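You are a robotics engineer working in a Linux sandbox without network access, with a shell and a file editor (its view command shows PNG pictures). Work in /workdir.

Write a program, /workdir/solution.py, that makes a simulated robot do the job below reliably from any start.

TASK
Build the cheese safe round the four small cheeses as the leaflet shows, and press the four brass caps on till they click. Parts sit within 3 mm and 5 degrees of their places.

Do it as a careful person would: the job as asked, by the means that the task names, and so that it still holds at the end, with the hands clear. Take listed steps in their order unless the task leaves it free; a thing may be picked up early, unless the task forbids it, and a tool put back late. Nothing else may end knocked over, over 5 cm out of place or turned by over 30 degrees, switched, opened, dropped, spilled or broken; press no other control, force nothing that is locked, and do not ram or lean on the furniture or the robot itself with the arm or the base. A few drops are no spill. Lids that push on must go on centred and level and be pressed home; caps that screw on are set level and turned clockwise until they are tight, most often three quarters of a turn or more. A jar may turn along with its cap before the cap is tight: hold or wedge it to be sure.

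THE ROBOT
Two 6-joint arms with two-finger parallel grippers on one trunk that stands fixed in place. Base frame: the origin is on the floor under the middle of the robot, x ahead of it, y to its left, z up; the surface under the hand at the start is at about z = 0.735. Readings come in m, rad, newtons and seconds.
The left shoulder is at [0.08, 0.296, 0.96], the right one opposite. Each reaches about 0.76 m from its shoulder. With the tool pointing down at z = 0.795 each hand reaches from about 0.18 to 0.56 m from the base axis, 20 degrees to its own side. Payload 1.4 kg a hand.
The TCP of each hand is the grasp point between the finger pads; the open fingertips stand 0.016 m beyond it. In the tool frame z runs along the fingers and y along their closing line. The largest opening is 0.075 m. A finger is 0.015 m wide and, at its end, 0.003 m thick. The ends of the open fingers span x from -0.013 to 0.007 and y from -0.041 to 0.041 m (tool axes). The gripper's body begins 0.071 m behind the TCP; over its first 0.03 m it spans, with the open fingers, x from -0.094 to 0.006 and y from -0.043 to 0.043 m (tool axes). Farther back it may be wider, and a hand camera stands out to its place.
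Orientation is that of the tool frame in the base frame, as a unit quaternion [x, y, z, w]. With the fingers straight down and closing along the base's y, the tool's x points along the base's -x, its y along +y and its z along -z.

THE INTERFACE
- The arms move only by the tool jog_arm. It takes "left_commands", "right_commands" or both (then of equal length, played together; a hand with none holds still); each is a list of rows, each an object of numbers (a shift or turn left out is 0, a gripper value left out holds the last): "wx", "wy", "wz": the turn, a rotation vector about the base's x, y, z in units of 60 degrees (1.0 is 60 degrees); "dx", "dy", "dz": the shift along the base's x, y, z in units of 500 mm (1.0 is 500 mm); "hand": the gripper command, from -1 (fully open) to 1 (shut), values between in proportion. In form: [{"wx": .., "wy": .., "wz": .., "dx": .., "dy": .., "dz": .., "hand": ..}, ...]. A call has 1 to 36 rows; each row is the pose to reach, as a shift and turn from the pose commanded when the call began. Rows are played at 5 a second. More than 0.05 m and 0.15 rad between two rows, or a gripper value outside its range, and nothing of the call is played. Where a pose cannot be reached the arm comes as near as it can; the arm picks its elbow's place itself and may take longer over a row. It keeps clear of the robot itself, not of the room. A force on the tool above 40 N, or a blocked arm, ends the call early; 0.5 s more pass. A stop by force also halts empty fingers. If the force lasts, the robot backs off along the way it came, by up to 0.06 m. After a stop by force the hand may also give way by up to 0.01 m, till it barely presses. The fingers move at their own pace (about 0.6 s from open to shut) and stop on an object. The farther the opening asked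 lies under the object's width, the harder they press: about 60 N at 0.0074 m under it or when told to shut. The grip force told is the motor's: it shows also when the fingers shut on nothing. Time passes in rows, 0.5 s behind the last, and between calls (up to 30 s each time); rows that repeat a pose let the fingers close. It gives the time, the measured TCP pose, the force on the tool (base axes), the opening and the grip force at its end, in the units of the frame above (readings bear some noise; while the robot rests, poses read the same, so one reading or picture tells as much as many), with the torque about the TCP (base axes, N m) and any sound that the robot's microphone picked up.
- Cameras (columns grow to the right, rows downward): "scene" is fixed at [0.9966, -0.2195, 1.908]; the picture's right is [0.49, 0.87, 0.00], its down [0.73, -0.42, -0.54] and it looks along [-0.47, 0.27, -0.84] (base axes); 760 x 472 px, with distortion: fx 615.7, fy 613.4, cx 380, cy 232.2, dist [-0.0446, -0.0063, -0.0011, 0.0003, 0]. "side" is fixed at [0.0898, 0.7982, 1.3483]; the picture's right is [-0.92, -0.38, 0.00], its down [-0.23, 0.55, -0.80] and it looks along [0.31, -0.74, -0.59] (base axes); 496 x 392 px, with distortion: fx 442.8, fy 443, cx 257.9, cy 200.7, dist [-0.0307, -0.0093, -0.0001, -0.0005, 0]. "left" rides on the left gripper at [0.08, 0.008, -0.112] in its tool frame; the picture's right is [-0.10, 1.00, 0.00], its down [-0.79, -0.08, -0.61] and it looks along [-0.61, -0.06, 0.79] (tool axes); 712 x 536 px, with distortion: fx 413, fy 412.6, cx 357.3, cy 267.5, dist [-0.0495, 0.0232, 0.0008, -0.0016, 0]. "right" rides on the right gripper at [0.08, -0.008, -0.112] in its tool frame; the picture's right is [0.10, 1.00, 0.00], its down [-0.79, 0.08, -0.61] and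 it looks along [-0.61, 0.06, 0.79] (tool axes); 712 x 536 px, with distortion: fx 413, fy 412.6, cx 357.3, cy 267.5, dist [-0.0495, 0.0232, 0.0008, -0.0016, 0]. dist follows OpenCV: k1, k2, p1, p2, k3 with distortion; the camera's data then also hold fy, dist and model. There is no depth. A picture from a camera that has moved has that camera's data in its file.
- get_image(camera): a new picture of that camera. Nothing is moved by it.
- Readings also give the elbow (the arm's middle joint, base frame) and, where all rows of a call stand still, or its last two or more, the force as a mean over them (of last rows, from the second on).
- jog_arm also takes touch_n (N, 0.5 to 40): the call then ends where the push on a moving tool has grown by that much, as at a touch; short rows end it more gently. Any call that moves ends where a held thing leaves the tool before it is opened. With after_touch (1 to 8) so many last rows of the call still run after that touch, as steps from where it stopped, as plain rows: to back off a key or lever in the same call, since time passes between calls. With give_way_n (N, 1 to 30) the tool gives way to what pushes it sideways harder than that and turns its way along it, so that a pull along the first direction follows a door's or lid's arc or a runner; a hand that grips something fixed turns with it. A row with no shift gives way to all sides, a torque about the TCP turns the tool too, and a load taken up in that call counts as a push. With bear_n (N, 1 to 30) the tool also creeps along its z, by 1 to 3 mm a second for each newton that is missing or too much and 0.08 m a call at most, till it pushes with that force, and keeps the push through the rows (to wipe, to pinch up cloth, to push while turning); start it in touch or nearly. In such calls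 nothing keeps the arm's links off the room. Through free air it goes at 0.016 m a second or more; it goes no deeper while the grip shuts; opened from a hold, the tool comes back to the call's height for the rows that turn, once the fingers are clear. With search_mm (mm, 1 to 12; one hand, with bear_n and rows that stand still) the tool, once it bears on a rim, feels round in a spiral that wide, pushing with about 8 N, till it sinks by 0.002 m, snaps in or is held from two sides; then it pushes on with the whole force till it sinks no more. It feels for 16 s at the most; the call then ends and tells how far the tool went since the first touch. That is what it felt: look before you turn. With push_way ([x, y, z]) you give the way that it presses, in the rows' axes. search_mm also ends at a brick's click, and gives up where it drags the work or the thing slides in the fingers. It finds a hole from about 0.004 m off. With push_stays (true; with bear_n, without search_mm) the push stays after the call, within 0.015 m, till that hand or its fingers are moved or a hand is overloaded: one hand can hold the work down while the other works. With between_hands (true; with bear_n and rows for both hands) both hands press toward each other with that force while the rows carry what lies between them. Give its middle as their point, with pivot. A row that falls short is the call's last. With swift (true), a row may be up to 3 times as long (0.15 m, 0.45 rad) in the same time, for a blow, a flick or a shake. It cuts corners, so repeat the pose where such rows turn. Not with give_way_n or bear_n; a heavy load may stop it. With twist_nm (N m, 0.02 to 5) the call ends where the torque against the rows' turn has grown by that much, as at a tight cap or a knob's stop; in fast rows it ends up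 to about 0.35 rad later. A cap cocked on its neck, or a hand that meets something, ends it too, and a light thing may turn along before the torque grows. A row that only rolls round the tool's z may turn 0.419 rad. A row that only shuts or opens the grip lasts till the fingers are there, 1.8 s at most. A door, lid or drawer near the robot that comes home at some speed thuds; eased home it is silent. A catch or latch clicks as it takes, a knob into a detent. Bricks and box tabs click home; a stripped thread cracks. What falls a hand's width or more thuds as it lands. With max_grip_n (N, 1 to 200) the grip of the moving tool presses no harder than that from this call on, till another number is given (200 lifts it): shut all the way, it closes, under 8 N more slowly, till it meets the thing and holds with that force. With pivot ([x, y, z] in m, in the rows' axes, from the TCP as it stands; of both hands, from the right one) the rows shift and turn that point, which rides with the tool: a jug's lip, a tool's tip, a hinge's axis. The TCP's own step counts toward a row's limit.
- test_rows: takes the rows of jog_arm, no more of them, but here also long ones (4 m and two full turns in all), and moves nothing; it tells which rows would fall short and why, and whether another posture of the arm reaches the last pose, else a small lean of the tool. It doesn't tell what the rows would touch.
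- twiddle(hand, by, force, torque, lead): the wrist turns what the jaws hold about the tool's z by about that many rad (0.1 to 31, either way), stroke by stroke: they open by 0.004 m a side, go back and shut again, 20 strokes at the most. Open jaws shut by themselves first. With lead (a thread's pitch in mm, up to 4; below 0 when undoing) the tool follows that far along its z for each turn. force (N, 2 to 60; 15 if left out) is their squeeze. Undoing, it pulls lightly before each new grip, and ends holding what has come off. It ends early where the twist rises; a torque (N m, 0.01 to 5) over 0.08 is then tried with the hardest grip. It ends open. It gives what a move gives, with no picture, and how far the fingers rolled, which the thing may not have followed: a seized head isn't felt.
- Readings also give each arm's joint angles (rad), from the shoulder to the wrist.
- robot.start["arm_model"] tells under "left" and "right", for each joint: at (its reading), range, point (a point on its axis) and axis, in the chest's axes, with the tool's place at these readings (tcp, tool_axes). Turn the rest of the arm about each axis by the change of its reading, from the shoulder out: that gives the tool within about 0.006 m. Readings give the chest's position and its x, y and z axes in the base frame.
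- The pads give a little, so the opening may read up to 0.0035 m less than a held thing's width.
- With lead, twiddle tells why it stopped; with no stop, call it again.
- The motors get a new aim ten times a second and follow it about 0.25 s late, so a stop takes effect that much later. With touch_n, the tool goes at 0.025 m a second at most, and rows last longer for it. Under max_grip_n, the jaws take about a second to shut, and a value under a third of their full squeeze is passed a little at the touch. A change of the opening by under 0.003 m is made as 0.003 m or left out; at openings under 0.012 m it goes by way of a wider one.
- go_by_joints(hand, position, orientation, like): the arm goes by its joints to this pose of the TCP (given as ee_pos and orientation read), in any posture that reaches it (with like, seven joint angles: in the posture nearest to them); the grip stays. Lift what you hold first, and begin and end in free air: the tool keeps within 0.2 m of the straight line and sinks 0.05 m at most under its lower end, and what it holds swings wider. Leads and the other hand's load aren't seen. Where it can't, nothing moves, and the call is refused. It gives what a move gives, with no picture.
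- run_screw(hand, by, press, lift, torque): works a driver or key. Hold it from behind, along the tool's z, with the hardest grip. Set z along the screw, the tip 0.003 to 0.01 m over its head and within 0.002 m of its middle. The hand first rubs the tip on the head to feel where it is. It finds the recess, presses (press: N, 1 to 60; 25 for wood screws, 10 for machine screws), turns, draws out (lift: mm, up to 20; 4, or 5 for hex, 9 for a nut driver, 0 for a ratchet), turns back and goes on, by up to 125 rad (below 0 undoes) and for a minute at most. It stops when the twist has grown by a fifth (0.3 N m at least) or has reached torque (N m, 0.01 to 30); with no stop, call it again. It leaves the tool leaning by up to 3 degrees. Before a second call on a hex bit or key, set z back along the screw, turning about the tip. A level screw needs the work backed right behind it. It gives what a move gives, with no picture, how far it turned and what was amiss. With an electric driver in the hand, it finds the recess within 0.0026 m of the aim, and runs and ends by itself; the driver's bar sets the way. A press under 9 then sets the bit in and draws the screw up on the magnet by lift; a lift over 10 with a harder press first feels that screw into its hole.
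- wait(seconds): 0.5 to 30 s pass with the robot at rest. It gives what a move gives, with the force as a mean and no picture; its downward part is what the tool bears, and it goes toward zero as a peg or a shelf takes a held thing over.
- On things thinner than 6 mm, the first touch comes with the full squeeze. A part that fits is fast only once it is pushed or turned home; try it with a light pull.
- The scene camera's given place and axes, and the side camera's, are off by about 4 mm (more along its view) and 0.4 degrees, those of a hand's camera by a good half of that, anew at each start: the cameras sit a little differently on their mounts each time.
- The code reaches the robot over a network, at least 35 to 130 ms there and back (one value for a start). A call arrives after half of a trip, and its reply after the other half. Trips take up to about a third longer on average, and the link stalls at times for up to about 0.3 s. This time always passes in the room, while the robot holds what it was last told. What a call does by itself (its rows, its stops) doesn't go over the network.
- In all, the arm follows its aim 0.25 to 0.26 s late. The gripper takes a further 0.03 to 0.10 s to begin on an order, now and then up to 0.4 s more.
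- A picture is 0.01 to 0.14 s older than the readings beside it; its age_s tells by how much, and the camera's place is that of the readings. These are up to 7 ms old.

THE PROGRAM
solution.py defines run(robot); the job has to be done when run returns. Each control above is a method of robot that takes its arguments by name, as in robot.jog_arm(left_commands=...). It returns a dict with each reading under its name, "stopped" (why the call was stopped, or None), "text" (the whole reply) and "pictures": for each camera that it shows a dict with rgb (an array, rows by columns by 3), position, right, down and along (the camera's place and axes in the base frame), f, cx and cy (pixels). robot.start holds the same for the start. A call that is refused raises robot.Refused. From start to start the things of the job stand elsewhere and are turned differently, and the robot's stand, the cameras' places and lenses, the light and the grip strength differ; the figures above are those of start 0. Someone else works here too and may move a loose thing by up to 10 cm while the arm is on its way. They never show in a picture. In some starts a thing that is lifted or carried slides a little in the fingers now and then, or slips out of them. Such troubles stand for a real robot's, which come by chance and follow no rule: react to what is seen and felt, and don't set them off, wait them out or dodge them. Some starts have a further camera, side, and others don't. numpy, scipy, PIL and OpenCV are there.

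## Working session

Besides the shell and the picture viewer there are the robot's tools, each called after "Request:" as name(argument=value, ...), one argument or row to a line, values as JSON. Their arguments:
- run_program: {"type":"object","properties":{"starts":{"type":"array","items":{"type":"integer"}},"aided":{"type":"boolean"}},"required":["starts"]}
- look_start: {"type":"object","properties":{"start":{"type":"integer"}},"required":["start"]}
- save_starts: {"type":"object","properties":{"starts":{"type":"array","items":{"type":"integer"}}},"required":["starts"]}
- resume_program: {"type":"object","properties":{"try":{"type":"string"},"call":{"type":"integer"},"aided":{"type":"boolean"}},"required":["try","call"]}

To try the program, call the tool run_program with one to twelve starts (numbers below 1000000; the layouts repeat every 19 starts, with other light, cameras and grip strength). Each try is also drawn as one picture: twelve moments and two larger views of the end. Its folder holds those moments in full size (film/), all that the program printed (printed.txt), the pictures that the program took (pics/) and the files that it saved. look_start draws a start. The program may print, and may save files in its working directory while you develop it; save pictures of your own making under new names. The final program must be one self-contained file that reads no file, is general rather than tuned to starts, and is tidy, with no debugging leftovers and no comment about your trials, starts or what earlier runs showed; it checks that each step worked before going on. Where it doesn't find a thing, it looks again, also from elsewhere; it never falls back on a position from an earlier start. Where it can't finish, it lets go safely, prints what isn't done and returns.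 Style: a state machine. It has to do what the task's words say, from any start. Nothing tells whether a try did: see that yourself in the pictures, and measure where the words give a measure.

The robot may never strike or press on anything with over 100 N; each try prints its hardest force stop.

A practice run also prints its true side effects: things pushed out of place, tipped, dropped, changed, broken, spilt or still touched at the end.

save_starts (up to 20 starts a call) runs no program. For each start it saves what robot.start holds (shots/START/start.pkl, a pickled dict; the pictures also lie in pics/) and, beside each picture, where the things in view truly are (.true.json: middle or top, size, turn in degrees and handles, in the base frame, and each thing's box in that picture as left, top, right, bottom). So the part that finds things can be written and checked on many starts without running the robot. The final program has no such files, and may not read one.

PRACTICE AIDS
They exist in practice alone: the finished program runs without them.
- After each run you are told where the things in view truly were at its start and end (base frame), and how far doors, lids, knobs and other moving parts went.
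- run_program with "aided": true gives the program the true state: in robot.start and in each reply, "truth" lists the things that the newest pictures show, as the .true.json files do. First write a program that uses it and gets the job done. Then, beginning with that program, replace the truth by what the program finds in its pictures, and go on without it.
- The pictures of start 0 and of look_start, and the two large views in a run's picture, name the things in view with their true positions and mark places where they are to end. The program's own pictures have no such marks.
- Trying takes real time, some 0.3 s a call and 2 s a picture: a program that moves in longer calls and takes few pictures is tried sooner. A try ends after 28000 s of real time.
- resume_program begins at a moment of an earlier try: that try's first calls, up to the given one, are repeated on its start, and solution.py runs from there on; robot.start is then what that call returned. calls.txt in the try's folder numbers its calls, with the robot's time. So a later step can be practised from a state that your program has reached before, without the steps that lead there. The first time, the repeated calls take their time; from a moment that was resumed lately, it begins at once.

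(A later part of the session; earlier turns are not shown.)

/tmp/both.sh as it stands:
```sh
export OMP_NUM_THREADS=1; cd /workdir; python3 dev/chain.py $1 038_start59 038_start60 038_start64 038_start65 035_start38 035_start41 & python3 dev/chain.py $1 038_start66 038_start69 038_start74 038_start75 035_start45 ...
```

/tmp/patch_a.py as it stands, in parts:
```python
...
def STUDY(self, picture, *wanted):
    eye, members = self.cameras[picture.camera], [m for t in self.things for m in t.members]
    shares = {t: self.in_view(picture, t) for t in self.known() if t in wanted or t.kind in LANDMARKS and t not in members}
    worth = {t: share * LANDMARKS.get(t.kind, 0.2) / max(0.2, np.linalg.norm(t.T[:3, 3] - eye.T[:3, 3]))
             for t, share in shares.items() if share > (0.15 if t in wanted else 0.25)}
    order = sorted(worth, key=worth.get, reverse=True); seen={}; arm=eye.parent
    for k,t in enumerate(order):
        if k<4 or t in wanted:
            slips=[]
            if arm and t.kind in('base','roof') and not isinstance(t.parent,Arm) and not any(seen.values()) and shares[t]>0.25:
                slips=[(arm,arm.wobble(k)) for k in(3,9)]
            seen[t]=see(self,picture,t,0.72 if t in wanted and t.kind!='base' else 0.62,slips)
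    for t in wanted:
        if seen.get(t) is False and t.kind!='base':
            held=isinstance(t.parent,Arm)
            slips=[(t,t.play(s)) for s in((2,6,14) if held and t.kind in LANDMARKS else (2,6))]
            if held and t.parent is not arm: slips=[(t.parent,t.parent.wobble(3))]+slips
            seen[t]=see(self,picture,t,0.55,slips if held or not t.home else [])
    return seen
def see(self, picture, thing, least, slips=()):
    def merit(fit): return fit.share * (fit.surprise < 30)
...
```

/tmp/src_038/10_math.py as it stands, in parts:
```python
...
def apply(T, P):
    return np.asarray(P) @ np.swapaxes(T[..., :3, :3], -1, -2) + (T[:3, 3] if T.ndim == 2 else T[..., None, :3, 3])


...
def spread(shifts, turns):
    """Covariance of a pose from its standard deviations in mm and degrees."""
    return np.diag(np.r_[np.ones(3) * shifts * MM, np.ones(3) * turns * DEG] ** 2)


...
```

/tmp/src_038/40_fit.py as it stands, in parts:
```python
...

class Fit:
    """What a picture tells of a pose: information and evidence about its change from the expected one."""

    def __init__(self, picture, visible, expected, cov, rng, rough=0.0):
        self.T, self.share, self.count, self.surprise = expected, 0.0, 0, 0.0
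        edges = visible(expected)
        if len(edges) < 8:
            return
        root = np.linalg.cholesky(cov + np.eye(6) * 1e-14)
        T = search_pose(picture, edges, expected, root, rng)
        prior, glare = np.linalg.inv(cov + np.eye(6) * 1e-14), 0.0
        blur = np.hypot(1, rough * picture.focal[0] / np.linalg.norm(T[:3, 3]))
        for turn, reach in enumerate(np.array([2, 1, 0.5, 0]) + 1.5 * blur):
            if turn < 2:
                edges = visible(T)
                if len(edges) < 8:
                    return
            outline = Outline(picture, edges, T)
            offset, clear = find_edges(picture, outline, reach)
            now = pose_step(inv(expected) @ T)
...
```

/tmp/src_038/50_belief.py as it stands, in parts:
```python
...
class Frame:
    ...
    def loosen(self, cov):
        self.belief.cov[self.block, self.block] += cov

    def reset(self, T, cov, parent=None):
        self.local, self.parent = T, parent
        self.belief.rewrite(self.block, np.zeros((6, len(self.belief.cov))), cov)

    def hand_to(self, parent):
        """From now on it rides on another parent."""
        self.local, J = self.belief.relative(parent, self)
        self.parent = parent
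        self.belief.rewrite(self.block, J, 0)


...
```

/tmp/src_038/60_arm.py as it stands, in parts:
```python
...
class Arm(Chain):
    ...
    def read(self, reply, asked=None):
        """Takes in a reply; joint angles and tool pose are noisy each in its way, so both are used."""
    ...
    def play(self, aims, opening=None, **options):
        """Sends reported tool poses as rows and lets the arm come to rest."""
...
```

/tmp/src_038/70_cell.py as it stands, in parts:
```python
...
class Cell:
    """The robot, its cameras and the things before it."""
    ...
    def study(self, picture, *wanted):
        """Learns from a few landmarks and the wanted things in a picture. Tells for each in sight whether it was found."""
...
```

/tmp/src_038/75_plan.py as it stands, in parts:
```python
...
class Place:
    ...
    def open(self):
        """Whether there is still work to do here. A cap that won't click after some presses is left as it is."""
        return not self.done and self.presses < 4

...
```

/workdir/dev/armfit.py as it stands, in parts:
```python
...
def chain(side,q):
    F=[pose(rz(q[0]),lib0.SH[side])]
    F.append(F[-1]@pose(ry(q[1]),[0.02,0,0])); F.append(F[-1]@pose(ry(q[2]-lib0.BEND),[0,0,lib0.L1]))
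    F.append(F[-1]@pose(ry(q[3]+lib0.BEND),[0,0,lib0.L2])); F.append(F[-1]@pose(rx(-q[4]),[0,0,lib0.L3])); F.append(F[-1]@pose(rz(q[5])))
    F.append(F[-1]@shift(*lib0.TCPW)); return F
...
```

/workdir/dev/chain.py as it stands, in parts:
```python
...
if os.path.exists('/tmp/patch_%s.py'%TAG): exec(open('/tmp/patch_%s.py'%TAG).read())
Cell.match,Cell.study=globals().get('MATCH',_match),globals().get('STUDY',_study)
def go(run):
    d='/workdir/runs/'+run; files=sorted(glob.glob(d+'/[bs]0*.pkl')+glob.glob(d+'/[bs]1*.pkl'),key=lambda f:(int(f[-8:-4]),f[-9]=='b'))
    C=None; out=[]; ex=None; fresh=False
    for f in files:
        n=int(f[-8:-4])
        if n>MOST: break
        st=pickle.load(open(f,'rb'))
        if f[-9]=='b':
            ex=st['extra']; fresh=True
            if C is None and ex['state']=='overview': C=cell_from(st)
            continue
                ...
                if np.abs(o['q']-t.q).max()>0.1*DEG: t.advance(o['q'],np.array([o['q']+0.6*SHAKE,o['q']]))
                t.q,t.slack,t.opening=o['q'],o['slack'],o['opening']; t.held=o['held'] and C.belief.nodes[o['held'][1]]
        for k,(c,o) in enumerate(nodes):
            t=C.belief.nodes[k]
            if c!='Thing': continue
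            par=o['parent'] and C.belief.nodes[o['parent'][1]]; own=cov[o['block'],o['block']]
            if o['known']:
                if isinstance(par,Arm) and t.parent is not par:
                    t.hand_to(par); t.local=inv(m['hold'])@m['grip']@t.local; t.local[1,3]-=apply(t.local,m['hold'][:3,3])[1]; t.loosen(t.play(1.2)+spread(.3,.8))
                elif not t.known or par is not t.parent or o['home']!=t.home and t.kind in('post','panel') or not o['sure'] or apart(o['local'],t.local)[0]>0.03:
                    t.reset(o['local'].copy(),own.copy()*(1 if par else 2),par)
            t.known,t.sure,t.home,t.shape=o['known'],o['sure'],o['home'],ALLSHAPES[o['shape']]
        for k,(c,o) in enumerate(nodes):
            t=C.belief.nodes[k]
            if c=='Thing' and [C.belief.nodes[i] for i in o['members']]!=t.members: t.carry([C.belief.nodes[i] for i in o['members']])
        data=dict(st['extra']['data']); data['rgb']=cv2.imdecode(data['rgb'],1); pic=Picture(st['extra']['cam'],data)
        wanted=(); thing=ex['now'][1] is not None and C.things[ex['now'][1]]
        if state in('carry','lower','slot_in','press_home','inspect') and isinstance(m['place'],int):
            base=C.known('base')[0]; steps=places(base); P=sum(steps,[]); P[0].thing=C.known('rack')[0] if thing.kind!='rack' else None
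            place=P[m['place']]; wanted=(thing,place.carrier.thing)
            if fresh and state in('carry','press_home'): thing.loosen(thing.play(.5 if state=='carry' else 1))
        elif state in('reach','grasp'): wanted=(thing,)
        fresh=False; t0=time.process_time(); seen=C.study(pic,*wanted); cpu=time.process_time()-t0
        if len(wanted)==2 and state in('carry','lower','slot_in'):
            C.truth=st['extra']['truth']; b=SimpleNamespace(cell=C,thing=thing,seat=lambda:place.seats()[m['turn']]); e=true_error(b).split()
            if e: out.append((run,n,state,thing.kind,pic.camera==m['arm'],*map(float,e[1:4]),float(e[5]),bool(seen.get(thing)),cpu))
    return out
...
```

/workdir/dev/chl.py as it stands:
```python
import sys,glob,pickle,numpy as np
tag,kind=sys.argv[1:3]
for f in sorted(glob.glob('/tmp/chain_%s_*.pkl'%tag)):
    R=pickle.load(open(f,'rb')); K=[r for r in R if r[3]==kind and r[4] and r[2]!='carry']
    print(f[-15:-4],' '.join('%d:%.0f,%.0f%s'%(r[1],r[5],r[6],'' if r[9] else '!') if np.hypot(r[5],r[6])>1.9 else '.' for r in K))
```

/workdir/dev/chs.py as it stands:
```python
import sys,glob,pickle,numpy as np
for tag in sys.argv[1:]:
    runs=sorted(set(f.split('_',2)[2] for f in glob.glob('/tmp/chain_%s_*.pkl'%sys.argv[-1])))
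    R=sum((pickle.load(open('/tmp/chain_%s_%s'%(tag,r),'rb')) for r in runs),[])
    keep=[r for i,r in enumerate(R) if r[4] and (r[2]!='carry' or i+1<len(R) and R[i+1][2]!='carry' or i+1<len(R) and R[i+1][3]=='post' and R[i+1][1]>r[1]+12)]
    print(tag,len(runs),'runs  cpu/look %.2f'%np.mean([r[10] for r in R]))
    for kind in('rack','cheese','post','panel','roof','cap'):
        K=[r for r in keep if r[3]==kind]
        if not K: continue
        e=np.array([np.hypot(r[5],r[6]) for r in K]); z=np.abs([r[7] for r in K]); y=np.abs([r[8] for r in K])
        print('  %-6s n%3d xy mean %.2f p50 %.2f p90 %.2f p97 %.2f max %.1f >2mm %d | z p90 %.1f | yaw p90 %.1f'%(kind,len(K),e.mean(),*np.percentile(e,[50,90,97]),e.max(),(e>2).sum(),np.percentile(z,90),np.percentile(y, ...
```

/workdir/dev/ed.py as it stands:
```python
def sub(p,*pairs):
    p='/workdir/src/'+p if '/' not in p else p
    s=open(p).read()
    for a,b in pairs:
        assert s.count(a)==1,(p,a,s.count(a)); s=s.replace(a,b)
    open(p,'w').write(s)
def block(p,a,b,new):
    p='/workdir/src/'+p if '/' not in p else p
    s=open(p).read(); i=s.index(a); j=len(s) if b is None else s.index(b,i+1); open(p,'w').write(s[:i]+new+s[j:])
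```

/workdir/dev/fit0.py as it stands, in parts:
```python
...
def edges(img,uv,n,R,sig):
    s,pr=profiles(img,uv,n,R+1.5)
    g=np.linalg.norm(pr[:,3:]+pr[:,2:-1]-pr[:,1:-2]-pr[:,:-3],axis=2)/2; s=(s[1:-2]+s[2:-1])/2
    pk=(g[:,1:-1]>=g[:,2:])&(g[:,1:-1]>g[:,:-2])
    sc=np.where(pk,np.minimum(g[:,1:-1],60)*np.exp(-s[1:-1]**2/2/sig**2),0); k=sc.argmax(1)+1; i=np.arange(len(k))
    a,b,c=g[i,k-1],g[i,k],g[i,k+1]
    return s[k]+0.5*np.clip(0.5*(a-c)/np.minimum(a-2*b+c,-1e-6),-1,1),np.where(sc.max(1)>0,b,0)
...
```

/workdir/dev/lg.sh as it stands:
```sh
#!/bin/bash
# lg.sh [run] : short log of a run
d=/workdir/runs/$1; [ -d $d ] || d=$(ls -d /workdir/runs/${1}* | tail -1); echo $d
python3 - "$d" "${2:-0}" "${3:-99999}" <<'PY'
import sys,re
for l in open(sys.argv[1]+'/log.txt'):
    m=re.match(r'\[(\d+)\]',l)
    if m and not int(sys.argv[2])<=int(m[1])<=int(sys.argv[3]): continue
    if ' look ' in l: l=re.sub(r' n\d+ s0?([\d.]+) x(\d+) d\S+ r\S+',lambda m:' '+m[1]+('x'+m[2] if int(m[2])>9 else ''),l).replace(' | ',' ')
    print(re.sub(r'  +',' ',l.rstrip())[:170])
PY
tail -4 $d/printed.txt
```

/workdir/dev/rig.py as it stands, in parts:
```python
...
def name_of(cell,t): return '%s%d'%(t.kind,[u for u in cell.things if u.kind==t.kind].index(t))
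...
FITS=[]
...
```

```bash
cd /workdir; f(){ dev/lg.sh $1 $2 $3 | grep -v "== " | cut -c1-150 | head -n -4; }; f 038_start74 322 346; f 038_start69 335 354; python3 - <<'E'
import cv2,numpy as np
L=[('038_start74',337),('038_start74',338),('038_start69',348),('038_start69',349),('035_start38',315),('035_start38',316)]
ims=[cv2.putText(cv2.resize(cv2.imread('/workdir/runs/%s/l%04d.jpg'%a),(760,572),interpolation=cv2.INTER_AREA),'%s %d'%a,(5,20),0,.7,(0,255,255),2) for a in L]
cv2.imwrite('/workdir/v/a.png',np.vstack([np.hstack(ims[i:i+2]) for i in (0,2,4)]))
E
```

```text
/workdir/runs/038_start74
[323] look left 0.2s base0 .87 panel0 .95 panel3 .64 rack0 .76
[323] offset [ 2.16 -1.25 147.4 -0.94 -0.53 -0.12] ERR -0.5 -1.4 -0.1 yaw -0.1 tilt 1.1/1.0
[324] look right 0.2s panel0 .24 panel1 .89 panel0 .24 panel0 .36 panel0 .51 panel0 .75
[324] offset [ 0.63 -3.66 148.31 0.05 -2.47 -2.34] ERR -3.9 -4.7 0.8 yaw -2.3 tilt 2.5/1.0
[324] doubt 5.328904305966655
[326] look left 0.3s base0 .87 panel0 .73x12 panel3 .88 rack0 .82
[326] offset [ -0.04 -3.67 145.52 -0.44 -0.45 -1.59] ERR -2.7 -3.3 -2.0 yaw -1.6 tilt 0.6/1.0
[327] look right 0.2s panel0 .49 panel1 .92 panel0 .49 panel0 .69 panel0 .84
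[327] offset [ -0.52 -4.41 145.44 -0.46 -0.27 -2.11] ERR -3.0 -4.0 -2.1 yaw -2.1 tilt 0.5/1.0
[327] doubt 3.7052345969803566
[330] look left 0.2s base0 .84 panel0 .75 rack0 .72
[330] offset [ 1.77 -3.45 146.93 -0.35 -0.84 -1.69] ERR -1.3 -3.1 -1.6 yaw -1.7 tilt 0.9/1.0
[331] look right 0.1s panel0 .55 panel1 .89 panel0 .49 panel0 .91
[331] offset [ -0.4 -3.98 147.29 -0.53 0.36 -1.8 ] ERR -2.3 -3.5 -1.2 yaw -1.8 tilt 0.6/1.0
[331] doubt 2.9403031808725317
[337] look left 0.2s base0 .76 panel0 .74 rack0 .68
[337] offset [ 1.31 1.79 118.6 0.05 4.03 0.26] ERR -1.0 -3.3 -0.0 yaw -1.7 tilt 4.0/4.0
[338] look right 0.2s base0 .77x10 panel0 .91 !panel2 .48 !panel1 .52
[338] offset [ 1.34 2.31 118.75 0.1 4.02 0.18] ERR -1.0 -2.9 0.1 yaw -1.8 tilt 4.0/4.0
[338] miss [ 2.5 2.98 -0.01] 4.3
[343] look left 0.2s base0 .73 panel0 .75 rack0 .73
[343] offset [ -0.85 -0.45 121.23 -0.48 4.64 0.12] ERR -0.6 -3.1 -0.5 yaw -1.9 tilt 4.7/4.0
[344] look right 0.1s base0 .84 panel0 .76 !panel2 .45 panel1 .68
[344] offset [ -0.87 -0.39 121.25 -0.55 4.64 0.15] ERR -0.6 -2.9 -0.4 yaw -1.9 tilt 4.7/4.0
[344] miss [ 0.07 0.39 -0.01] 6.1
[345] nod [ 2.68 -1.48 -0.66] [-3.45 -2.72 -1. ]
[346] jiggle 109.2614752395884 [4.26 2.04 3.09]
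[346] TROUBLE the panel rests on a post
/workdir/runs/038_start69
[335] look right 0.1s base0 .87 panel3 .84 rack0 .70
[335] offset [ -4.55 -0.4 119.78 -0.57 5.31 -0.09] ERR -1.3 0.2 1.0 yaw -0.1 tilt 5.3/5.0
[336] look left 0.3s base0 .79 roof0 .83 panel3 .71 panel3 .71 panel3 .76 panel3 .77 panel3 .87
[336] offset [ -8.24 0.3 119.15 -0.34 5.65 -0.11] ERR -4.6 0.7 0.4 yaw -0.1 tilt 5.7/5.0
[336] miss [-6.66 0.65 -0.01] 2.9
[339] look right 0.1s base0 .81 panel3 .80 !rack0 .60
[339] offset [ 0.95 -1.77 120.84 -0.61 5.11 0.05] ERR -2.0 -0.0 1.1 yaw 0.0 tilt 5.1/5.0
[340] look left 0.3s base0 .90 roof0 .78 panel3 .64 panel3 .64 panel3 .76 panel3 .86 panel3 .88
[340] offset [ 0.63 -1.77 121.86 -0.67 5.59 0.04] ERR -1.8 0.0 2.1 yaw 0.0 tilt 5.6/5.0
[340] miss [ 2.38 -0.82 -0.01] 5.7
[344] look right 0.4s base0 .73 panel3 .62 rack0 .63 panel3 .62 panel3 .74 panel3 .74 panel3 .74
[344] offset [ 0.31 -1.83 122.25 -1.16 4.4 0.19] ERR -1.3 0.4 0.6 yaw 0.1 tilt 4.5/5.0
[345] look left 0.2s base0 .90 roof0 .85 panel3 .68 panel3 .68 panel3 .80
[345] offset [ -3.62 -0.95 122.88 -0.57 5.93 0.2 ] ERR -3.8 0.7 1.1 yaw 0.2 tilt 6.0/5.0
[345] miss [-1.86 0.28 -0.01] 6.3
[348] look right 0.6s base0 .65 panel3 .65 !rack0 .57 base0 .65 base0 .92 panel3 .63 panel3 .78 panel3 .78 panel3 .77
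[348] offset [ 1.8 -1.74 119.9 -0.95 3.81 0.19] ERR -1.4 -0.7 0.3 yaw 0.2 tilt 3.9/4.0
[349] look left 0.3s base0 .89 roof0 .81 panel3 .71 panel3 .69 panel3 .77 panel3 .79 panel3 .80
[349] offset [ 1.81 -2.01 119.74 -0.86 3.9 0.21] ERR -1.3 -1.0 0.1 yaw 0.2 tilt 4.0/4.0
[349] miss [ 3.71 -0.89 -0.01] 5.4
[352] look right 0.1s base0 .93 panel3 .78 rack0 .73
[352] offset [ -1.64 -0.49 120.2 -0.52 5.19 -0.13] ERR -0.5 -0.9 0.5 yaw -0.2 tilt 5.2/5.0
[353] look left 0.2s base0 .90 roof0 .77 panel3 .49 panel3 .49 panel3 .81
[353] offset [ -3.88 0.58 120.5 -0.19 5.65 -0.29] ERR -2.3 -0.2 0.7 yaw -0.3 tilt 5.7/5.0
[353] miss [-2.22 0.97 -0.01] 4.2
[354] nod [-2.85 2.24 -5.17] [-2.11 0.57 -0.75]
```

View /workdir/v/a.png

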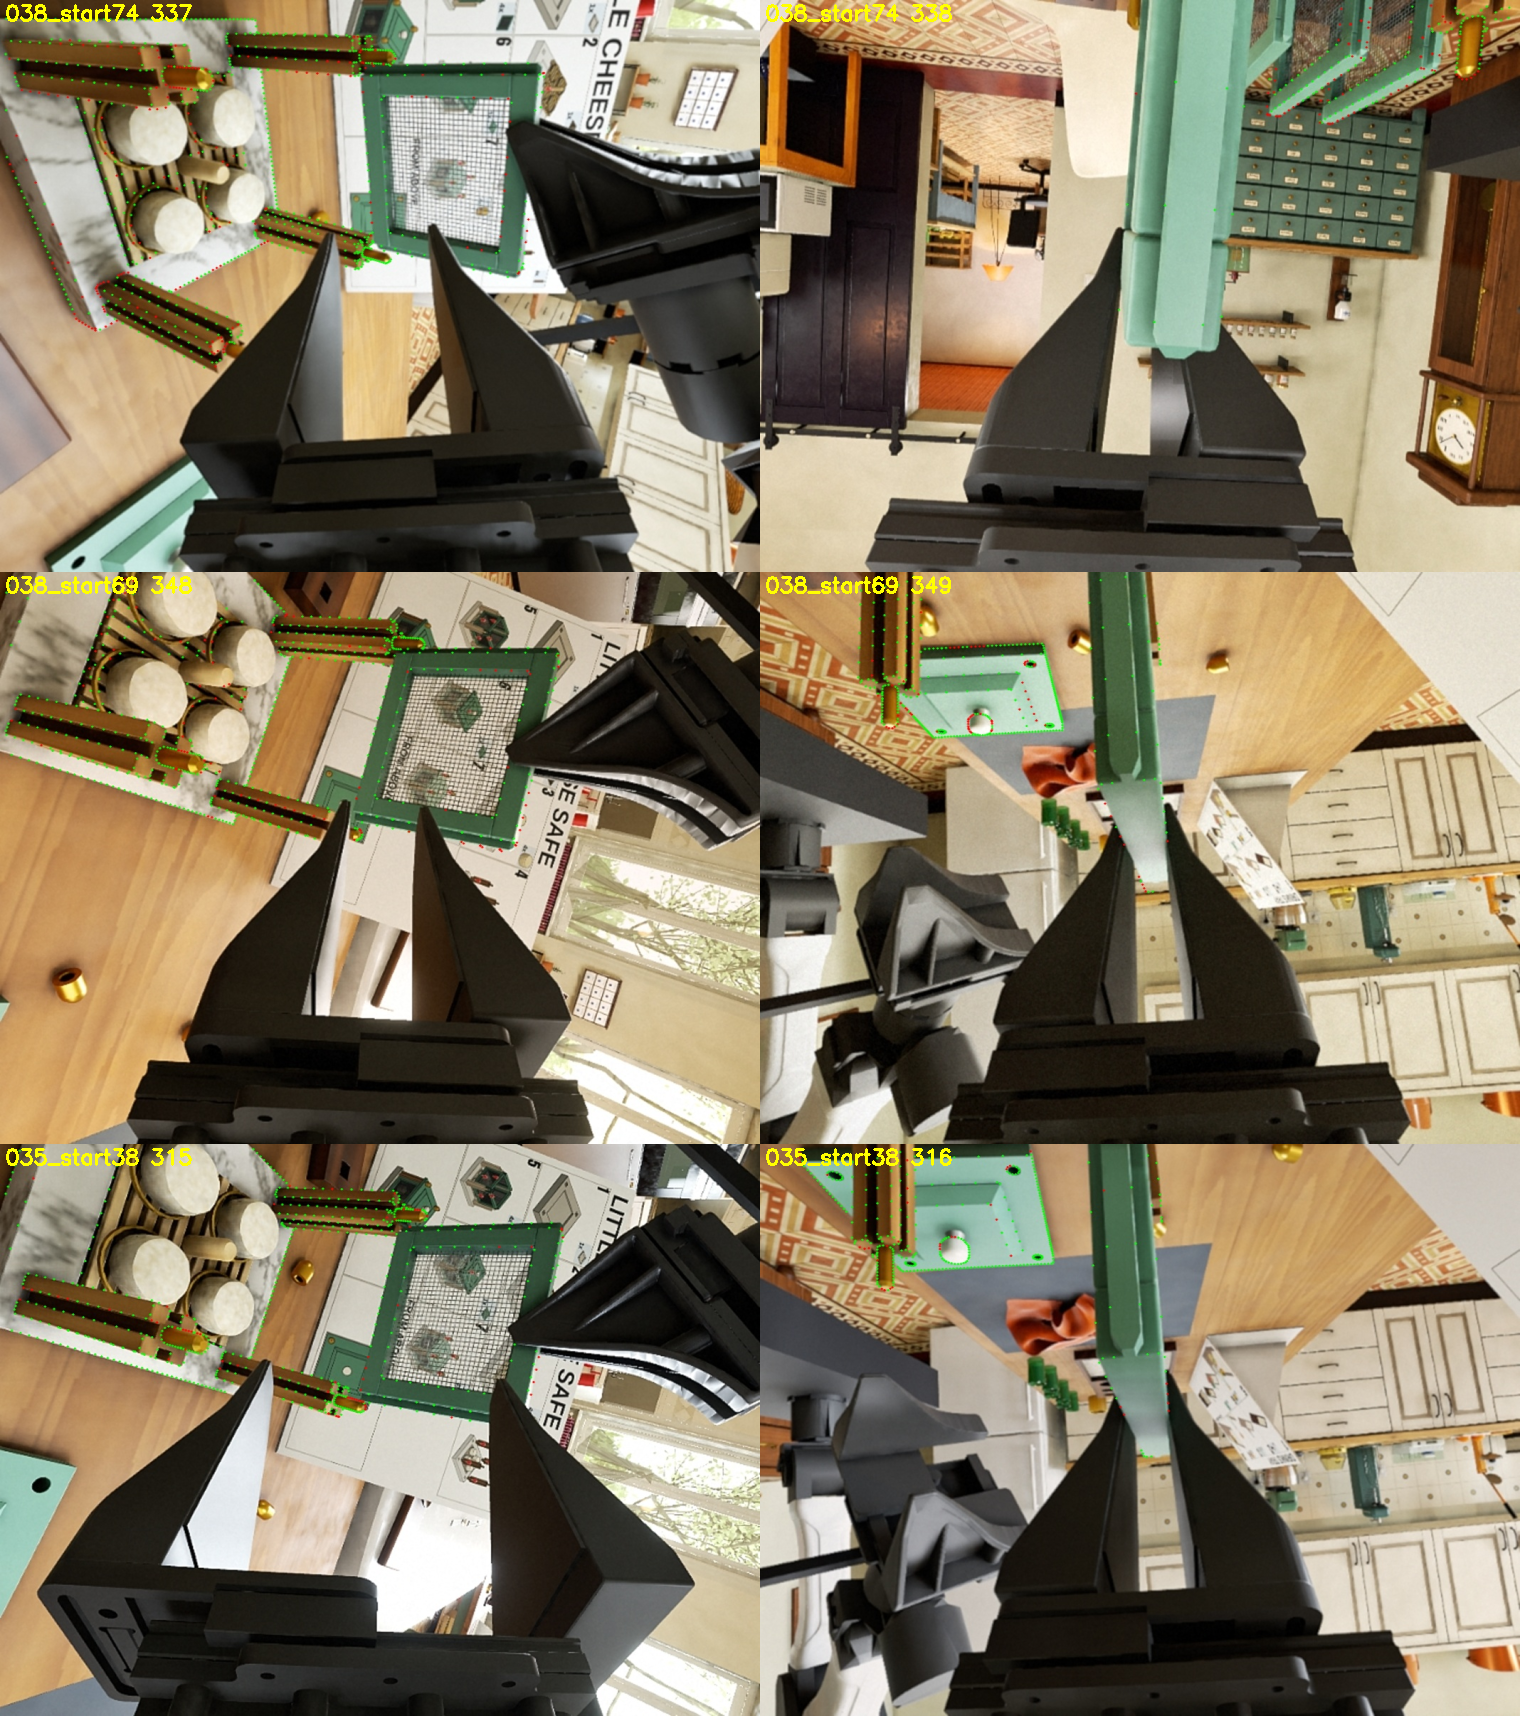

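```bash
cd /workdir; python3 - <<'E'
s=open('/tmp/patch_a.py').read()
s=s.replace("seen[t]=see(self,picture,t,0.72 if t in wanted and t.kind!='base' else 0.62,slips)","seen[t]=see(self,picture,t,0.62,slips)")
s=s.replace("            if held and t.parent is not arm: slips=[(t.parent,t.parent.wobble(3))]+slips\n","            if held and t.parent is not arm: slips=[(t.parent,t.parent.wobble(3))]+slips\n            if held and t.parent is arm and getattr(self,'watched',None) is t: slips=[]\n")
s=s.replace("    return seen\ndef see","    self.watched=next((t for t in wanted if seen.get(t) and isinstance(t.parent,Arm) and t.parent is not arm),None)\n    return seen\ndef see")
open('/tmp/patch_b.py','w').write(s)
f=open('/workdir/src/40_fit.py').read(); f=f[f.index('class Fit'):]
f=f.replace("blur = np.hypot(1, rough * picture.focal[0] / np.linalg.norm(T[:3, 3]))","blur = np.hypot(1, max(rough,0.25*MM) * picture.focal[0] / np.percentile(apply(T, edges[:, AT])[:, 2], 25))")
open('/tmp/patch_c.py','w').write(s+f)
E
bash /tmp/both.sh b; python3 dev/chl.py b panel
```

```text
b 12 runs  cpu/look 0.14
  cheese n108 xy mean 1.04 p50 0.64 p90 1.58 p97 3.63 max 11.2 >2mm 6 | z p90 1.4 | yaw p90 0.0
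  post   n 36 xy mean 0.87 p50 0.75 p90 1.47 p97 1.96 max 3.2 >2mm 1 | z p90 1.6 | yaw p90 2.2
  panel  n291 xy mean 1.20 p50 0.91 p90 1.92 p97 3.90 max 11.8 >2mm 24 | z p90 1.4 | yaw p90 0.8
  roof   n 20 xy mean 0.65 p50 0.67 p90 1.00 p97 1.05 max 1.1 >2mm 0 | z p90 1.8 | yaw p90 0.4
  cap    n 18 xy mean 0.66 p50 0.59 p90 1.05 p97 1.24 max 1.3 >2mm 0 | z p90 1.0 | yaw p90 0.0
035_start38 . . . . . . . . . . .
035_start41 . . . . . . . . . . . . . . . . .
035_start45 462:-2,4! 468:0,4! 474:-2,3! 480:-2,4! 486:-1,3! . . . . . . . . . . . . .
035_start47 . . . . . . . . . . .
038_start59 . . . . . . . . . . . . . . . . . . . . . . . . . . .
038_start60 . 339:-1,-1 . . . . . . . . . . . .
038_start64 . 333:-1,-2 . . 351:-0,-2 370:-2,1! . 381:-2,1! 409:-1,-2 429:-7,10! 432:-6,10! 439:-6,10! . . . . . . . . . . . 612:4,-2! 615:4,-2! . . . . . . . . . . . .
038_start65 . . . . . 435:-1,2 . . . . . . . 507:5,-4 . . . . . . . .
038_start66 . . . . . . . . . . . . . . .
038_start69 . . . . . . 362:-2,-0 . . . . . 421:2,0! . . . . . . . .
038_start74 . . . . 408:-2,-1! 411:-2,-1! 418:-2,-1! 421:-2,-1! . . . . . . . . . .
038_start75 366:3,-2! 372:3,-1! 376:2,-1! 383:3,-1! . . . . . . . . . .
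```

```bash
cd /workdir; bash /tmp/both.sh c; python3 dev/chl.py c panel
```

```text
c 12 runs  cpu/look 0.16
  cheese n107 xy mean 1.05 p50 0.64 p90 1.45 p97 3.45 max 19.5 >2mm 9 | z p90 2.1 | yaw p90 0.0
  post   n 36 xy mean 0.85 p50 0.75 p90 1.25 p97 1.96 max 2.3 >2mm 1 | z p90 1.7 | yaw p90 2.2
  panel  n291 xy mean 1.11 p50 0.86 p90 2.02 p97 3.79 max 7.7 >2mm 30 | z p90 1.0 | yaw p90 0.7
  roof   n 20 xy mean 0.63 p50 0.64 p90 1.00 p97 1.00 max 1.0 >2mm 0 | z p90 1.7 | yaw p90 0.4
  cap    n 18 xy mean 0.65 p50 0.59 p90 1.01 p97 1.16 max 1.3 >2mm 0 | z p90 1.0 | yaw p90 0.0
035_start38 . . . . . . . . . . .
035_start41 . . . . . . . . . . . . . . . . .
035_start45 462:-2,4 468:-1,4 474:1,4 480:0,5 486:-2,5 . . . . . . . . . . . . .
035_start47 . . . . . . . . . . .
038_start59 . . . . . . . . . . . . . . . . . . . . . . . . . . .
038_start60 . . . . . . . . . . . . . .
038_start64 328:-1,-3 333:-1,-3 339:-0,-2 347:-0,-2 351:-0,-2 370:-1,-2 373:-0,-2 . 409:6,5 . . . . . . . . . . . . . . . . . . . . . . . . . . . .
038_start65 . . . . . 435:-0,2 . . . . . . . 507:4,-3 . . . . . . . .
038_start66 . . . . . . . . . . . . . . .
038_start69 . . . . . . 362:-2,-0 . . . . . . . . . . . . . .
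038_start74 . 344:-0,-2! 367:-1,-2! 387:-1,-2! 408:-2,-2! 411:-2,-1! 418:-2,-1! 421:-3,-1! . . . . . . . . . .
038_start75 366:2,-2! 372:3,-1 376:2,-1! 383:3,-1! . . . . . . . . . .
```

```bash
cd /workdir; python3 dev/chl.py b cheese; python3 dev/chl.py c cheese; python3 - <<'E'
s=open('/tmp/patch_c.py').read()
s=s.replace("seen[t]=see(self,picture,t,0.62,slips)","seen[t]=see(self,picture,t,0.72 if t in wanted and t.kind!='base' else 0.62,slips)")
open('/tmp/patch_d.py','w').write(s)
E
bash /tmp/both.sh d; python3 dev/chl.py d panel; python3 dev/chl.py d cheese
```

```text
035_start38 . . . . . .
035_start41 . . . .
035_start45 . . . . . .
035_start47 . . . 154:4,10 158:1,9! 163:1,9! .
038_start59 . . . .
038_start60 . . . .
038_start64 . . . .
038_start65 . . . .
038_start66 . . . . .
038_start69 . . . 190:0,-3
038_start74 . . . . .
038_start75 . . . .
035_start38 . . . . . .
035_start41 . . . .
035_start45 . . . . . .
035_start47 . . . 154:2,3! 158:4,19 .
038_start59 . . . .
038_start60 89:2,-1 . . .
038_start64 . . . .
038_start65 81:3,-2 . . .
038_start66 . . . . .
038_start69 . . . 190:1,-3
038_start74 . . . . .
038_start75 . . . .
d 12 runs  cpu/look 0.18
  cheese n107 xy mean 0.95 p50 0.61 p90 1.46 p97 3.42 max 13.7 >2mm 6 | z p90 1.2 | yaw p90 0.0
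  post   n 36 xy mean 0.93 p50 0.78 p90 1.60 p97 2.14 max 2.8 >2mm 2 | z p90 1.6 | yaw p90 2.0
  panel  n291 xy mean 1.13 p50 0.90 p90 1.90 p97 3.25 max 13.9 >2mm 25 | z p90 0.9 | yaw p90 0.8
  roof   n 20 xy mean 0.64 p50 0.65 p90 1.00 p97 1.05 max 1.1 >2mm 0 | z p90 1.8 | yaw p90 0.4
  cap    n 18 xy mean 1.84 p50 0.72 p90 4.54 p97 9.93 max 10.2 >2mm 3 | z p90 3.1 | yaw p90 0.0
035_start38 . . . . . . . . . . .
035_start41 . . . . . . . . . . . . . . . . .
035_start45 462:-2,4 468:-2,4 474:-2,3! 480:-2,4! 486:-1,3! . . . . . . . . . . . . .
035_start47 . . . . . . . . . . .
038_start59 . . . . . . . . . . . . . . . . . . . . . . . . . . .
038_start60 . . . . . . . . . . . . . .
038_start64 328:-1,-3 333:-1,-3 339:-0,-2 347:-0,-2 351:-0,-2 . . . 409:-1,-2 429:-1,-2 432:-1,-2 . . . . . . . . . . . . . . . . . . . . . . . . . .
038_start65 . . . . . 435:-0,2 . . . . . . . . . . . . . . . .
038_start66 . . . . . . . . . . . . . . .
038_start69 . . . . . . 362:-2,-1 . . . . . . . . . . . . . .
038_start74 . . 367:-1,-2! . 408:-2,-1! 411:-2,-1! 418:-2,-1! 421:-2,-1! . . . . . . . . . .
038_start75 366:2,-2! 372:2,-2! 376:2,-1! 383:2,-1! . . . . . . . . . .
035_start38 . . . . . .
035_start41 . . . .
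035_start45 . . . . . .
035_start47 . . . . . .
038_start59 . . . .
038_start60 . 119:-2,-3 148:-6,1 .
038_start64 . . . .
038_start65 . . . .
038_start66 . . . . .
038_start69 . . . .
038_start74 . . . . .
038_start75 . . . .
```

```bash
cd /workdir; python3 - <<'E'
exec(open('/workdir/dev/ed.py').read())
sub('/workdir/dev/chain.py',("Cell.match,Cell.study=globals().get('MATCH',_match),globals().get('STUDY',_study)","Cell.study=globals().get('STUDY',_study)"),
("fresh=False; t0=time.process_time(); seen=C.study(pic,*wanted); cpu=time.process_time()-t0",
"""fresh=False; FITS.clear(); t0=time.process_time(); seen=C.study(pic,*wanted); cpu=time.process_time()-t0
        print(n,state,pic.camera,' | '.join('%s%s n%d s%.2f x%.0f d%.1f r%.1f'%('' if seen.get(t) else '!',name_of(C,t),f.count,f.share,f.surprise,np.linalg.norm(d[:3]),np.linalg.norm(d[3:])) for t,f,d in FITS),file=LOG)"""),
("            if e: out","            if e: print('     ',*e,file=LOG); out"),
("    C=None; out=[]","    LOG=open('/tmp/chlog_%s_%s.txt'%(TAG,run),'w'); C=None; out=[]"))
E
python3 - <<'E'
import pickle,glob,numpy as np
for f in sorted(glob.glob('/tmp/chain_d_*.pkl')):
    print(f[-15:-4],[(r[1],r[3],r[5],r[6]) for r in pickle.load(open(f,'rb')) if r[3]!='panel' and np.hypot(r[5],r[6])>3 and r[4]])
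E
export OMP_NUM_THREADS=1; python3 dev/chain.py d 038_start60 & python3 dev/chain.py d 038_start75; wait;  awk '$1>=108 && $1<=150 || ($1=="ERR" && p){print; p=1; next} {p=0}' /tmp/chlog_d_038_start60.txt | cut -c1-250;  awk '$1>=350 && $1<=372 || ($1=="ERR" && p){print; p=1; next} {p=0}' /tmp/chlog_d_038_start75.txt | cut -c1-250
```

```text
035_start38 []
035_start41 [(210, 'post', -0.0, -3.4)]
035_start45 [(125, 'cheese', 5.6, 0.7), (129, 'cheese', 3.3, 1.1)]
035_start47 [(147, 'cheese', -2.1, -4.8), (574, 'cap', 16.8, 4.7)]
038_start59 [(163, 'cheese', 5.7, 2.4), (251, 'post', -0.9, -4.4), (280, 'post', 0.1, -3.4)]
038_start60 [(79, 'cheese', 2.5, -3.2), (111, 'cheese', -2.1, -2.4), (115, 'cheese', -1.9, -3.3), (119, 'cheese', -1.5, -2.8), (140, 'cheese', 7.5, -1.0), (144, 'cheese', 13.7, -0.4), (148, 'cheese', -5.9, 0.7), (231, 'post', -0.4, -4.2), (258, 'post', -0.8, -4.0), (287, 'post', -0.1, -5.2)]
038_start64 [(68, 'cheese', 3.7, -1.8), (250, 'post', -0.2, -7.5), (280, 'post', 0.7, -4.7), (285, 'post', 0.1, -3.5)]
038_start65 [(71, 'cheese', 3.8, -2.9), (210, 'post', -0.1, -3.1), (214, 'post', 0.4, -3.1)]
038_start66 [(191, 'post', 3.2, -2.4), (250, 'post', -0.4, -3.1), (566, 'cap', 13.8, 6.2)]
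038_start69 [(211, 'post', 0.8, -3.0)]
038_start74 [(129, 'cheese', 4.7, -0.1), (714, 'cap', 5.5, -2.0), (718, 'cap', -8.9, -4.9), (723, 'cap', -8.6, -4.5)]
038_start75 [(80, 'cheese', -1.9, -6.0), (190, 'cheese', 4.4, -4.5), (194, 'cheese', 2.7, -2.7), (258, 'post', -1.2, -3.2), (287, 'post', -0.4, -3.2)]
108 grasp left base0 n103 s0.81 x1 d0.9 r0.1 | cheese1 n58 s0.43 x1 d1.7 r1.4 | cheese1 n58 s0.43 x1 d1.6 r1.3 | cheese1 n54 s0.64 x9 d11.8 r6.5 | cheese1 n53 s0.67 x8 d10.8 r17.0
111 carry left base0 n127 s0.94 x2 d1.0 r0.2 | rack0 n134 s0.85 x0 d0.1 r0.0 | cheese1 n52 s0.58 x0 d0.8 r0.7 | panel1 n42 s0.98 x1 d0.3 r0.1 | cheese1 n51 s0.60 x0 d1.2 r0.4 | cheese1 n50 s0.68 x1 d1.2 r1.6 | cheese1 n44 s0.64 x2 d6.3 r7.9
      ERR -2.1 -2.4 -24.7 yaw 0.0 tilt 12.3/2.0
114 carry right base0 n233 s0.93 x0 d0.8 r0.1 | rack0 n215 s0.85 x3 d0.2 r0.1 | post2 n131 s0.96 x1 d0.4 r0.5 | post1 n110 s0.90 x0 d0.6 r0.2 | cheese1 n31 s0.75 x2 d2.1 r0.7
      ERR -2.0 -3.3 -26.2 yaw 0.0 tilt 11.7/2.0
115 carry left base0 n121 s0.99 x0 d0.2 r0.0 | rack0 n128 s0.82 x1 d0.1 r0.0 | !cheese1 n53 s0.48 x0 d0.1 r0.2 | !cheese1 n53 s0.48 x0 d0.1 r0.2
      ERR -1.9 -3.3 -26.2 yaw 0.0 tilt 11.7/2.0
118 lower right base0 n231 s0.75 x1 d0.2 r0.0 | base0 n229 s0.90 x0 d0.6 r0.1 | rack0 n218 s0.82 x3 d0.2 r0.1 | post2 n131 s0.93 x0 d0.1 r0.2 | post1 n93 s0.93 x0 d0.3 r0.1 | cheese1 n22 s0.68 x0 d0.3 r0.3 | cheese1 n22 s0.68 x0 d0.3 r0.3 | cheese1 n
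      ERR 2.3 1.1 -26.5 yaw 0.0 tilt 11.3/3.0
119 lower left base0 n134 s0.47 x19 d3.0 r0.8 | base0 n127 s0.96 x4 d5.5 r0.6 | rack0 n130 s0.80 x1 d0.2 r0.1 | cheese1 n39 s0.68 x0 d0.1 r0.1 | cheese1 n39 s0.68 x0 d0.1 r0.1
      ERR -1.5 -2.8 -25.4 yaw 0.0 tilt 11.6/3.0
123 press_home right base0 n209 s0.74 x1 d0.2 r0.0 | base0 n210 s0.91 x0 d0.7 r0.1 | rack0 n232 s0.79 x2 d0.2 r0.1 | post2 n134 s0.93 x0 d0.1 r0.1 | post1 n103 s0.93 x0 d0.2 r0.1
124 press_home left base0 n112 s1.00 x0 d0.2 r0.1 | rack0 n155 s0.70 x1 d0.1 r0.0 | cheese1 n21 s0.68 x2 d1.9 r1.0 | cheese1 n20 s0.69 x0 d0.4 r0.2 | cheese1 n28 s0.61 x0 d1.4 r0.2 | cheese1 n0 s0.00 x0 d0.0 r0.0 | rack0 n154 s0.71 x1 d0.1 r0.0
127 inspect right base0 n234 s0.93 x1 d0.1 r0.0 | rack0 n216 s0.79 x1 d0.0 r0.0 | post2 n134 s0.92 x0 d0.0 r0.1 | post1 n103 s0.89 x0 d0.2 r0.2 | cheese1 n49 s0.94 x0 d0.2 r1.2
128 inspect left base0 n134 s1.00 x2 d1.2 r0.1 | rack0 n127 s0.84 x0 d0.1 r0.0 | cheese1 n55 s0.97 x1 d1.1 r0.5 | panel1 n41 s0.97 x1 d0.1 r0.0
132 reach left base0 n174 s0.88 x1 d0.8 r0.1 | panel2 n59 s0.82 x1 d0.2 r0.1 | panel1 n44 s0.92 x1 d0.1 r0.0 | cheese2 n59 s1.00 x1 d0.9 r1.4
134 grasp left base0 n92 s0.76 x2 d0.9 r0.1 | base0 n93 s0.75 x0 d1.0 r0.2 | base0 n94 s0.75 x0 d0.9 r0.2 | panel2 n42 s0.98 x0 d0.3 r0.1 | cheese2 n58 s0.99 x0 d0.1 r0.2
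138 grasp left base0 n88 s0.65 x1 d1.0 r0.1 | base0 n88 s0.64 x0 d1.1 r0.1 | base0 n89 s0.66 x0 d1.1 r0.2 | panel2 n56 s0.74 x0 d0.1 r0.0 | cheese2 n59 s0.54 x6 d4.4 r2.1 | cheese2 n59 s0.54 x6 d4.6 r2.4 | cheese2 n58 s0.56 x2 d4.3 r1.9 | cheese2 n47
140 carry left base0 n206 s0.96 x0 d0.4 r0.0 | rack0 n136 s0.77 x0 d0.1 r0.0 | roof0 n85 s0.99 x0 d0.2 r0.0 | cheese2 n49 s0.63 x0 d0.4 r0.7 | cheese2 n49 s0.62 x0 d0.8 r0.4 | cheese2 n48 s0.63 x10 d7.6 r1.9 | cheese2 n53 s0.67 x4 d13.9 r6.1
      ERR 7.5 -1.0 -17.7 yaw -0.0 tilt 14.8/1.0
143 carry right base0 n168 s0.96 x2 d1.7 r0.2 | rack0 n153 s0.83 x0 d0.1 r0.0 | panel3 n100 s0.86 x0 d0.0 r0.0 | cheese2 n28 s0.69 x0 d0.5 r0.2 | cheese2 n28 s0.70 x0 d0.5 r0.2 | cheese2 n30 s0.66 x6 d6.5 r0.9 | cheese2 n24 s0.82 x2 d4.6 r2.2 | chees
      ERR 13.7 -0.0 -21.7 yaw -0.0 tilt 16.6/2.0
144 carry left base0 n199 s0.95 x1 d0.6 r0.1 | rack0 n126 s0.80 x0 d0.0 r0.0 | roof0 n82 s1.00 x0 d0.2 r0.0 | !cheese2 n48 s0.56 x4 d3.6 r1.9 | !cheese2 n48 s0.55 x4 d3.8 r1.8
      ERR 13.7 -0.4 -21.2 yaw -0.0 tilt 16.6/2.0
147 lower right base0 n164 s0.96 x1 d0.2 r0.0 | rack0 n150 s0.82 x1 d0.1 r0.0 | panel3 n73 s0.88 x0 d0.1 r0.0
      ERR 13.5 -0.5 -20.8 yaw -0.0 tilt 17.2/1.0
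148 lower left base0 n194 s0.96 x0 d0.4 r0.1 | rack0 n117 s0.75 x0 d0.0 r0.0 | roof0 n73 s0.99 x0 d0.2 r0.0 | cheese2 n31 s0.50 x1 d2.2 r0.5 | cheese2 n31 s0.51 x2 d2.3 r0.5 | cheese2 n34 s0.64 x5 d6.5 r2.8 | cheese2 n43 s0.83 x10 d23.7 r14.8
      ERR -5.9 0.7 -14.1 yaw -0.0 tilt 2.5/1.0
351 carry left panel3 n30 s0.54 x1 d5.3 r0.1 | panel3 n14 s0.56 x2 d7.5 r2.1 | panel3 n32 s0.50 x0 d4.7 r0.8 | panel3 n13 s0.59 x1 d10.6 r4.1 | panel3 n8 s0.89 x0 d5.4 r3.9
      ERR -1.8 -3.3 -31.5 yaw 1.1 tilt 4.2/1.0
354 carry right base0 n758 s0.93 x1 d1.1 r0.1 | panel3 n111 s0.73 x2 d3.1 r0.3 | rack0 n85 s0.80 x0 d0.1 r0.0
      ERR 2.0 -1.0 0.1 yaw 0.1 tilt 0.9/1.0
355 carry left panel3 n14 s1.00 x0 d0.3 r0.1
      ERR 1.9 -1.0 0.1 yaw 0.1 tilt 0.9/1.0
357 carry right base0 n576 s0.90 x0 d0.5 r0.1 | panel3 n104 s0.64 x2 d0.3 r0.1 | panel3 n104 s0.64 x2 d0.3 r0.1 | panel3 n104 s0.79 x1 d0.6 r0.2 | panel3 n104 s0.81 x0 d0.7 r0.5 | panel3 n104 s0.82 x1 d0.6 r1.2 | panel3 n104 s0.81 x0 d0.4 r1.3
      ERR 1.5 -1.2 -0.3 yaw 0.2 tilt 0.9/1.0
358 carry left panel3 n14 s1.00 x0 d0.1 r0.0
      ERR 1.5 -1.2 -0.3 yaw 0.2 tilt 0.9/1.0
360 carry right base0 n662 s0.92 x1 d1.1 r0.2 | panel3 n106 s0.96 x4 d1.0 r0.3 | panel2 n37 s1.00 x0 d0.1 r0.0 | rack0 n89 s0.81 x0 d0.1 r0.0
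      ERR 1.0 -0.2 0.1 yaw -0.1 tilt 1.0/1.0
361 carry left panel3 n14 s0.91 x0 d0.1 r0.0
      ERR 1.0 -0.2 0.1 yaw -0.1 tilt 1.0/1.0
365 slot_in right base0 n631 s0.81 x2 d0.1 r0.0 | panel3 n114 s0.82 x0 d0.4 r0.0 | panel2 n37 s1.00 x0 d0.1 r0.0 | rack0 n89 s0.74 x0 d0.0 r0.0
      ERR 1.8 -1.6 0.1 yaw 0.4 tilt 5.6/6.0
366 slot_in left 
      ERR 1.8 -1.6 0.1 yaw 0.4 tilt 5.6/6.0
371 slot_in right base0 n639 s0.77 x2 d0.1 r0.0 | base0 n636 s0.92 x0 d0.9 r0.1 | panel3 n106 s0.91 x1 d0.5 r0.1 | panel2 n37 s1.00 x0 d0.1 r0.0 | rack0 n89 s0.81 x0 d0.1 r0.0
      ERR 2.2 -1.5 -0.1 yaw 0.2 tilt 5.7/6.0
372 slot_in left 
      ERR 2.2 -1.5 -0.1 yaw 0.2 tilt 5.7/6.0
```

```bash
cd /workdir; python3 - <<'E'
exec(open('/workdir/dev/ed.py').read())
sub('/workdir/dev/chain.py',("t.hand_to(par); t.local=inv(m['hold'])@m['grip']@t.local; t.local[1,3]-=apply(t.local,m['hold'][:3,3])[1]; t.loosen(t.play(1.2)+spread(.3,.8))","t.reset(o['local'].copy(),own.copy(),par)"))
E
(for t in old b c d; do bash /tmp/both.sh $t; done > /tmp/cmp.txt 2>&1 &) ; sleep 575; cat /tmp/cmp.txt
```

```text
old 12 runs  cpu/look 0.20
  cheese n107 xy mean 0.80 p50 0.64 p90 1.14 p97 1.54 max 10.9 >2mm 1 | z p90 1.3 | yaw p90 0.0
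  post   n 36 xy mean 0.79 p50 0.66 p90 1.38 p97 1.66 max 2.1 >2mm 1 | z p90 1.6 | yaw p90 1.5
  panel  n291 xy mean 1.88 p50 1.30 p90 3.80 p97 6.18 max 11.9 >2mm 93 | z p90 1.7 | yaw p90 0.9
  roof   n 20 xy mean 0.98 p50 0.96 p90 1.49 p97 1.84 max 2.2 >2mm 1 | z p90 2.1 | yaw p90 0.3
  cap    n 18 xy mean 0.79 p50 0.76 p90 1.18 p97 1.30 max 1.3 >2mm 0 | z p90 1.1 | yaw p90 0.0
```

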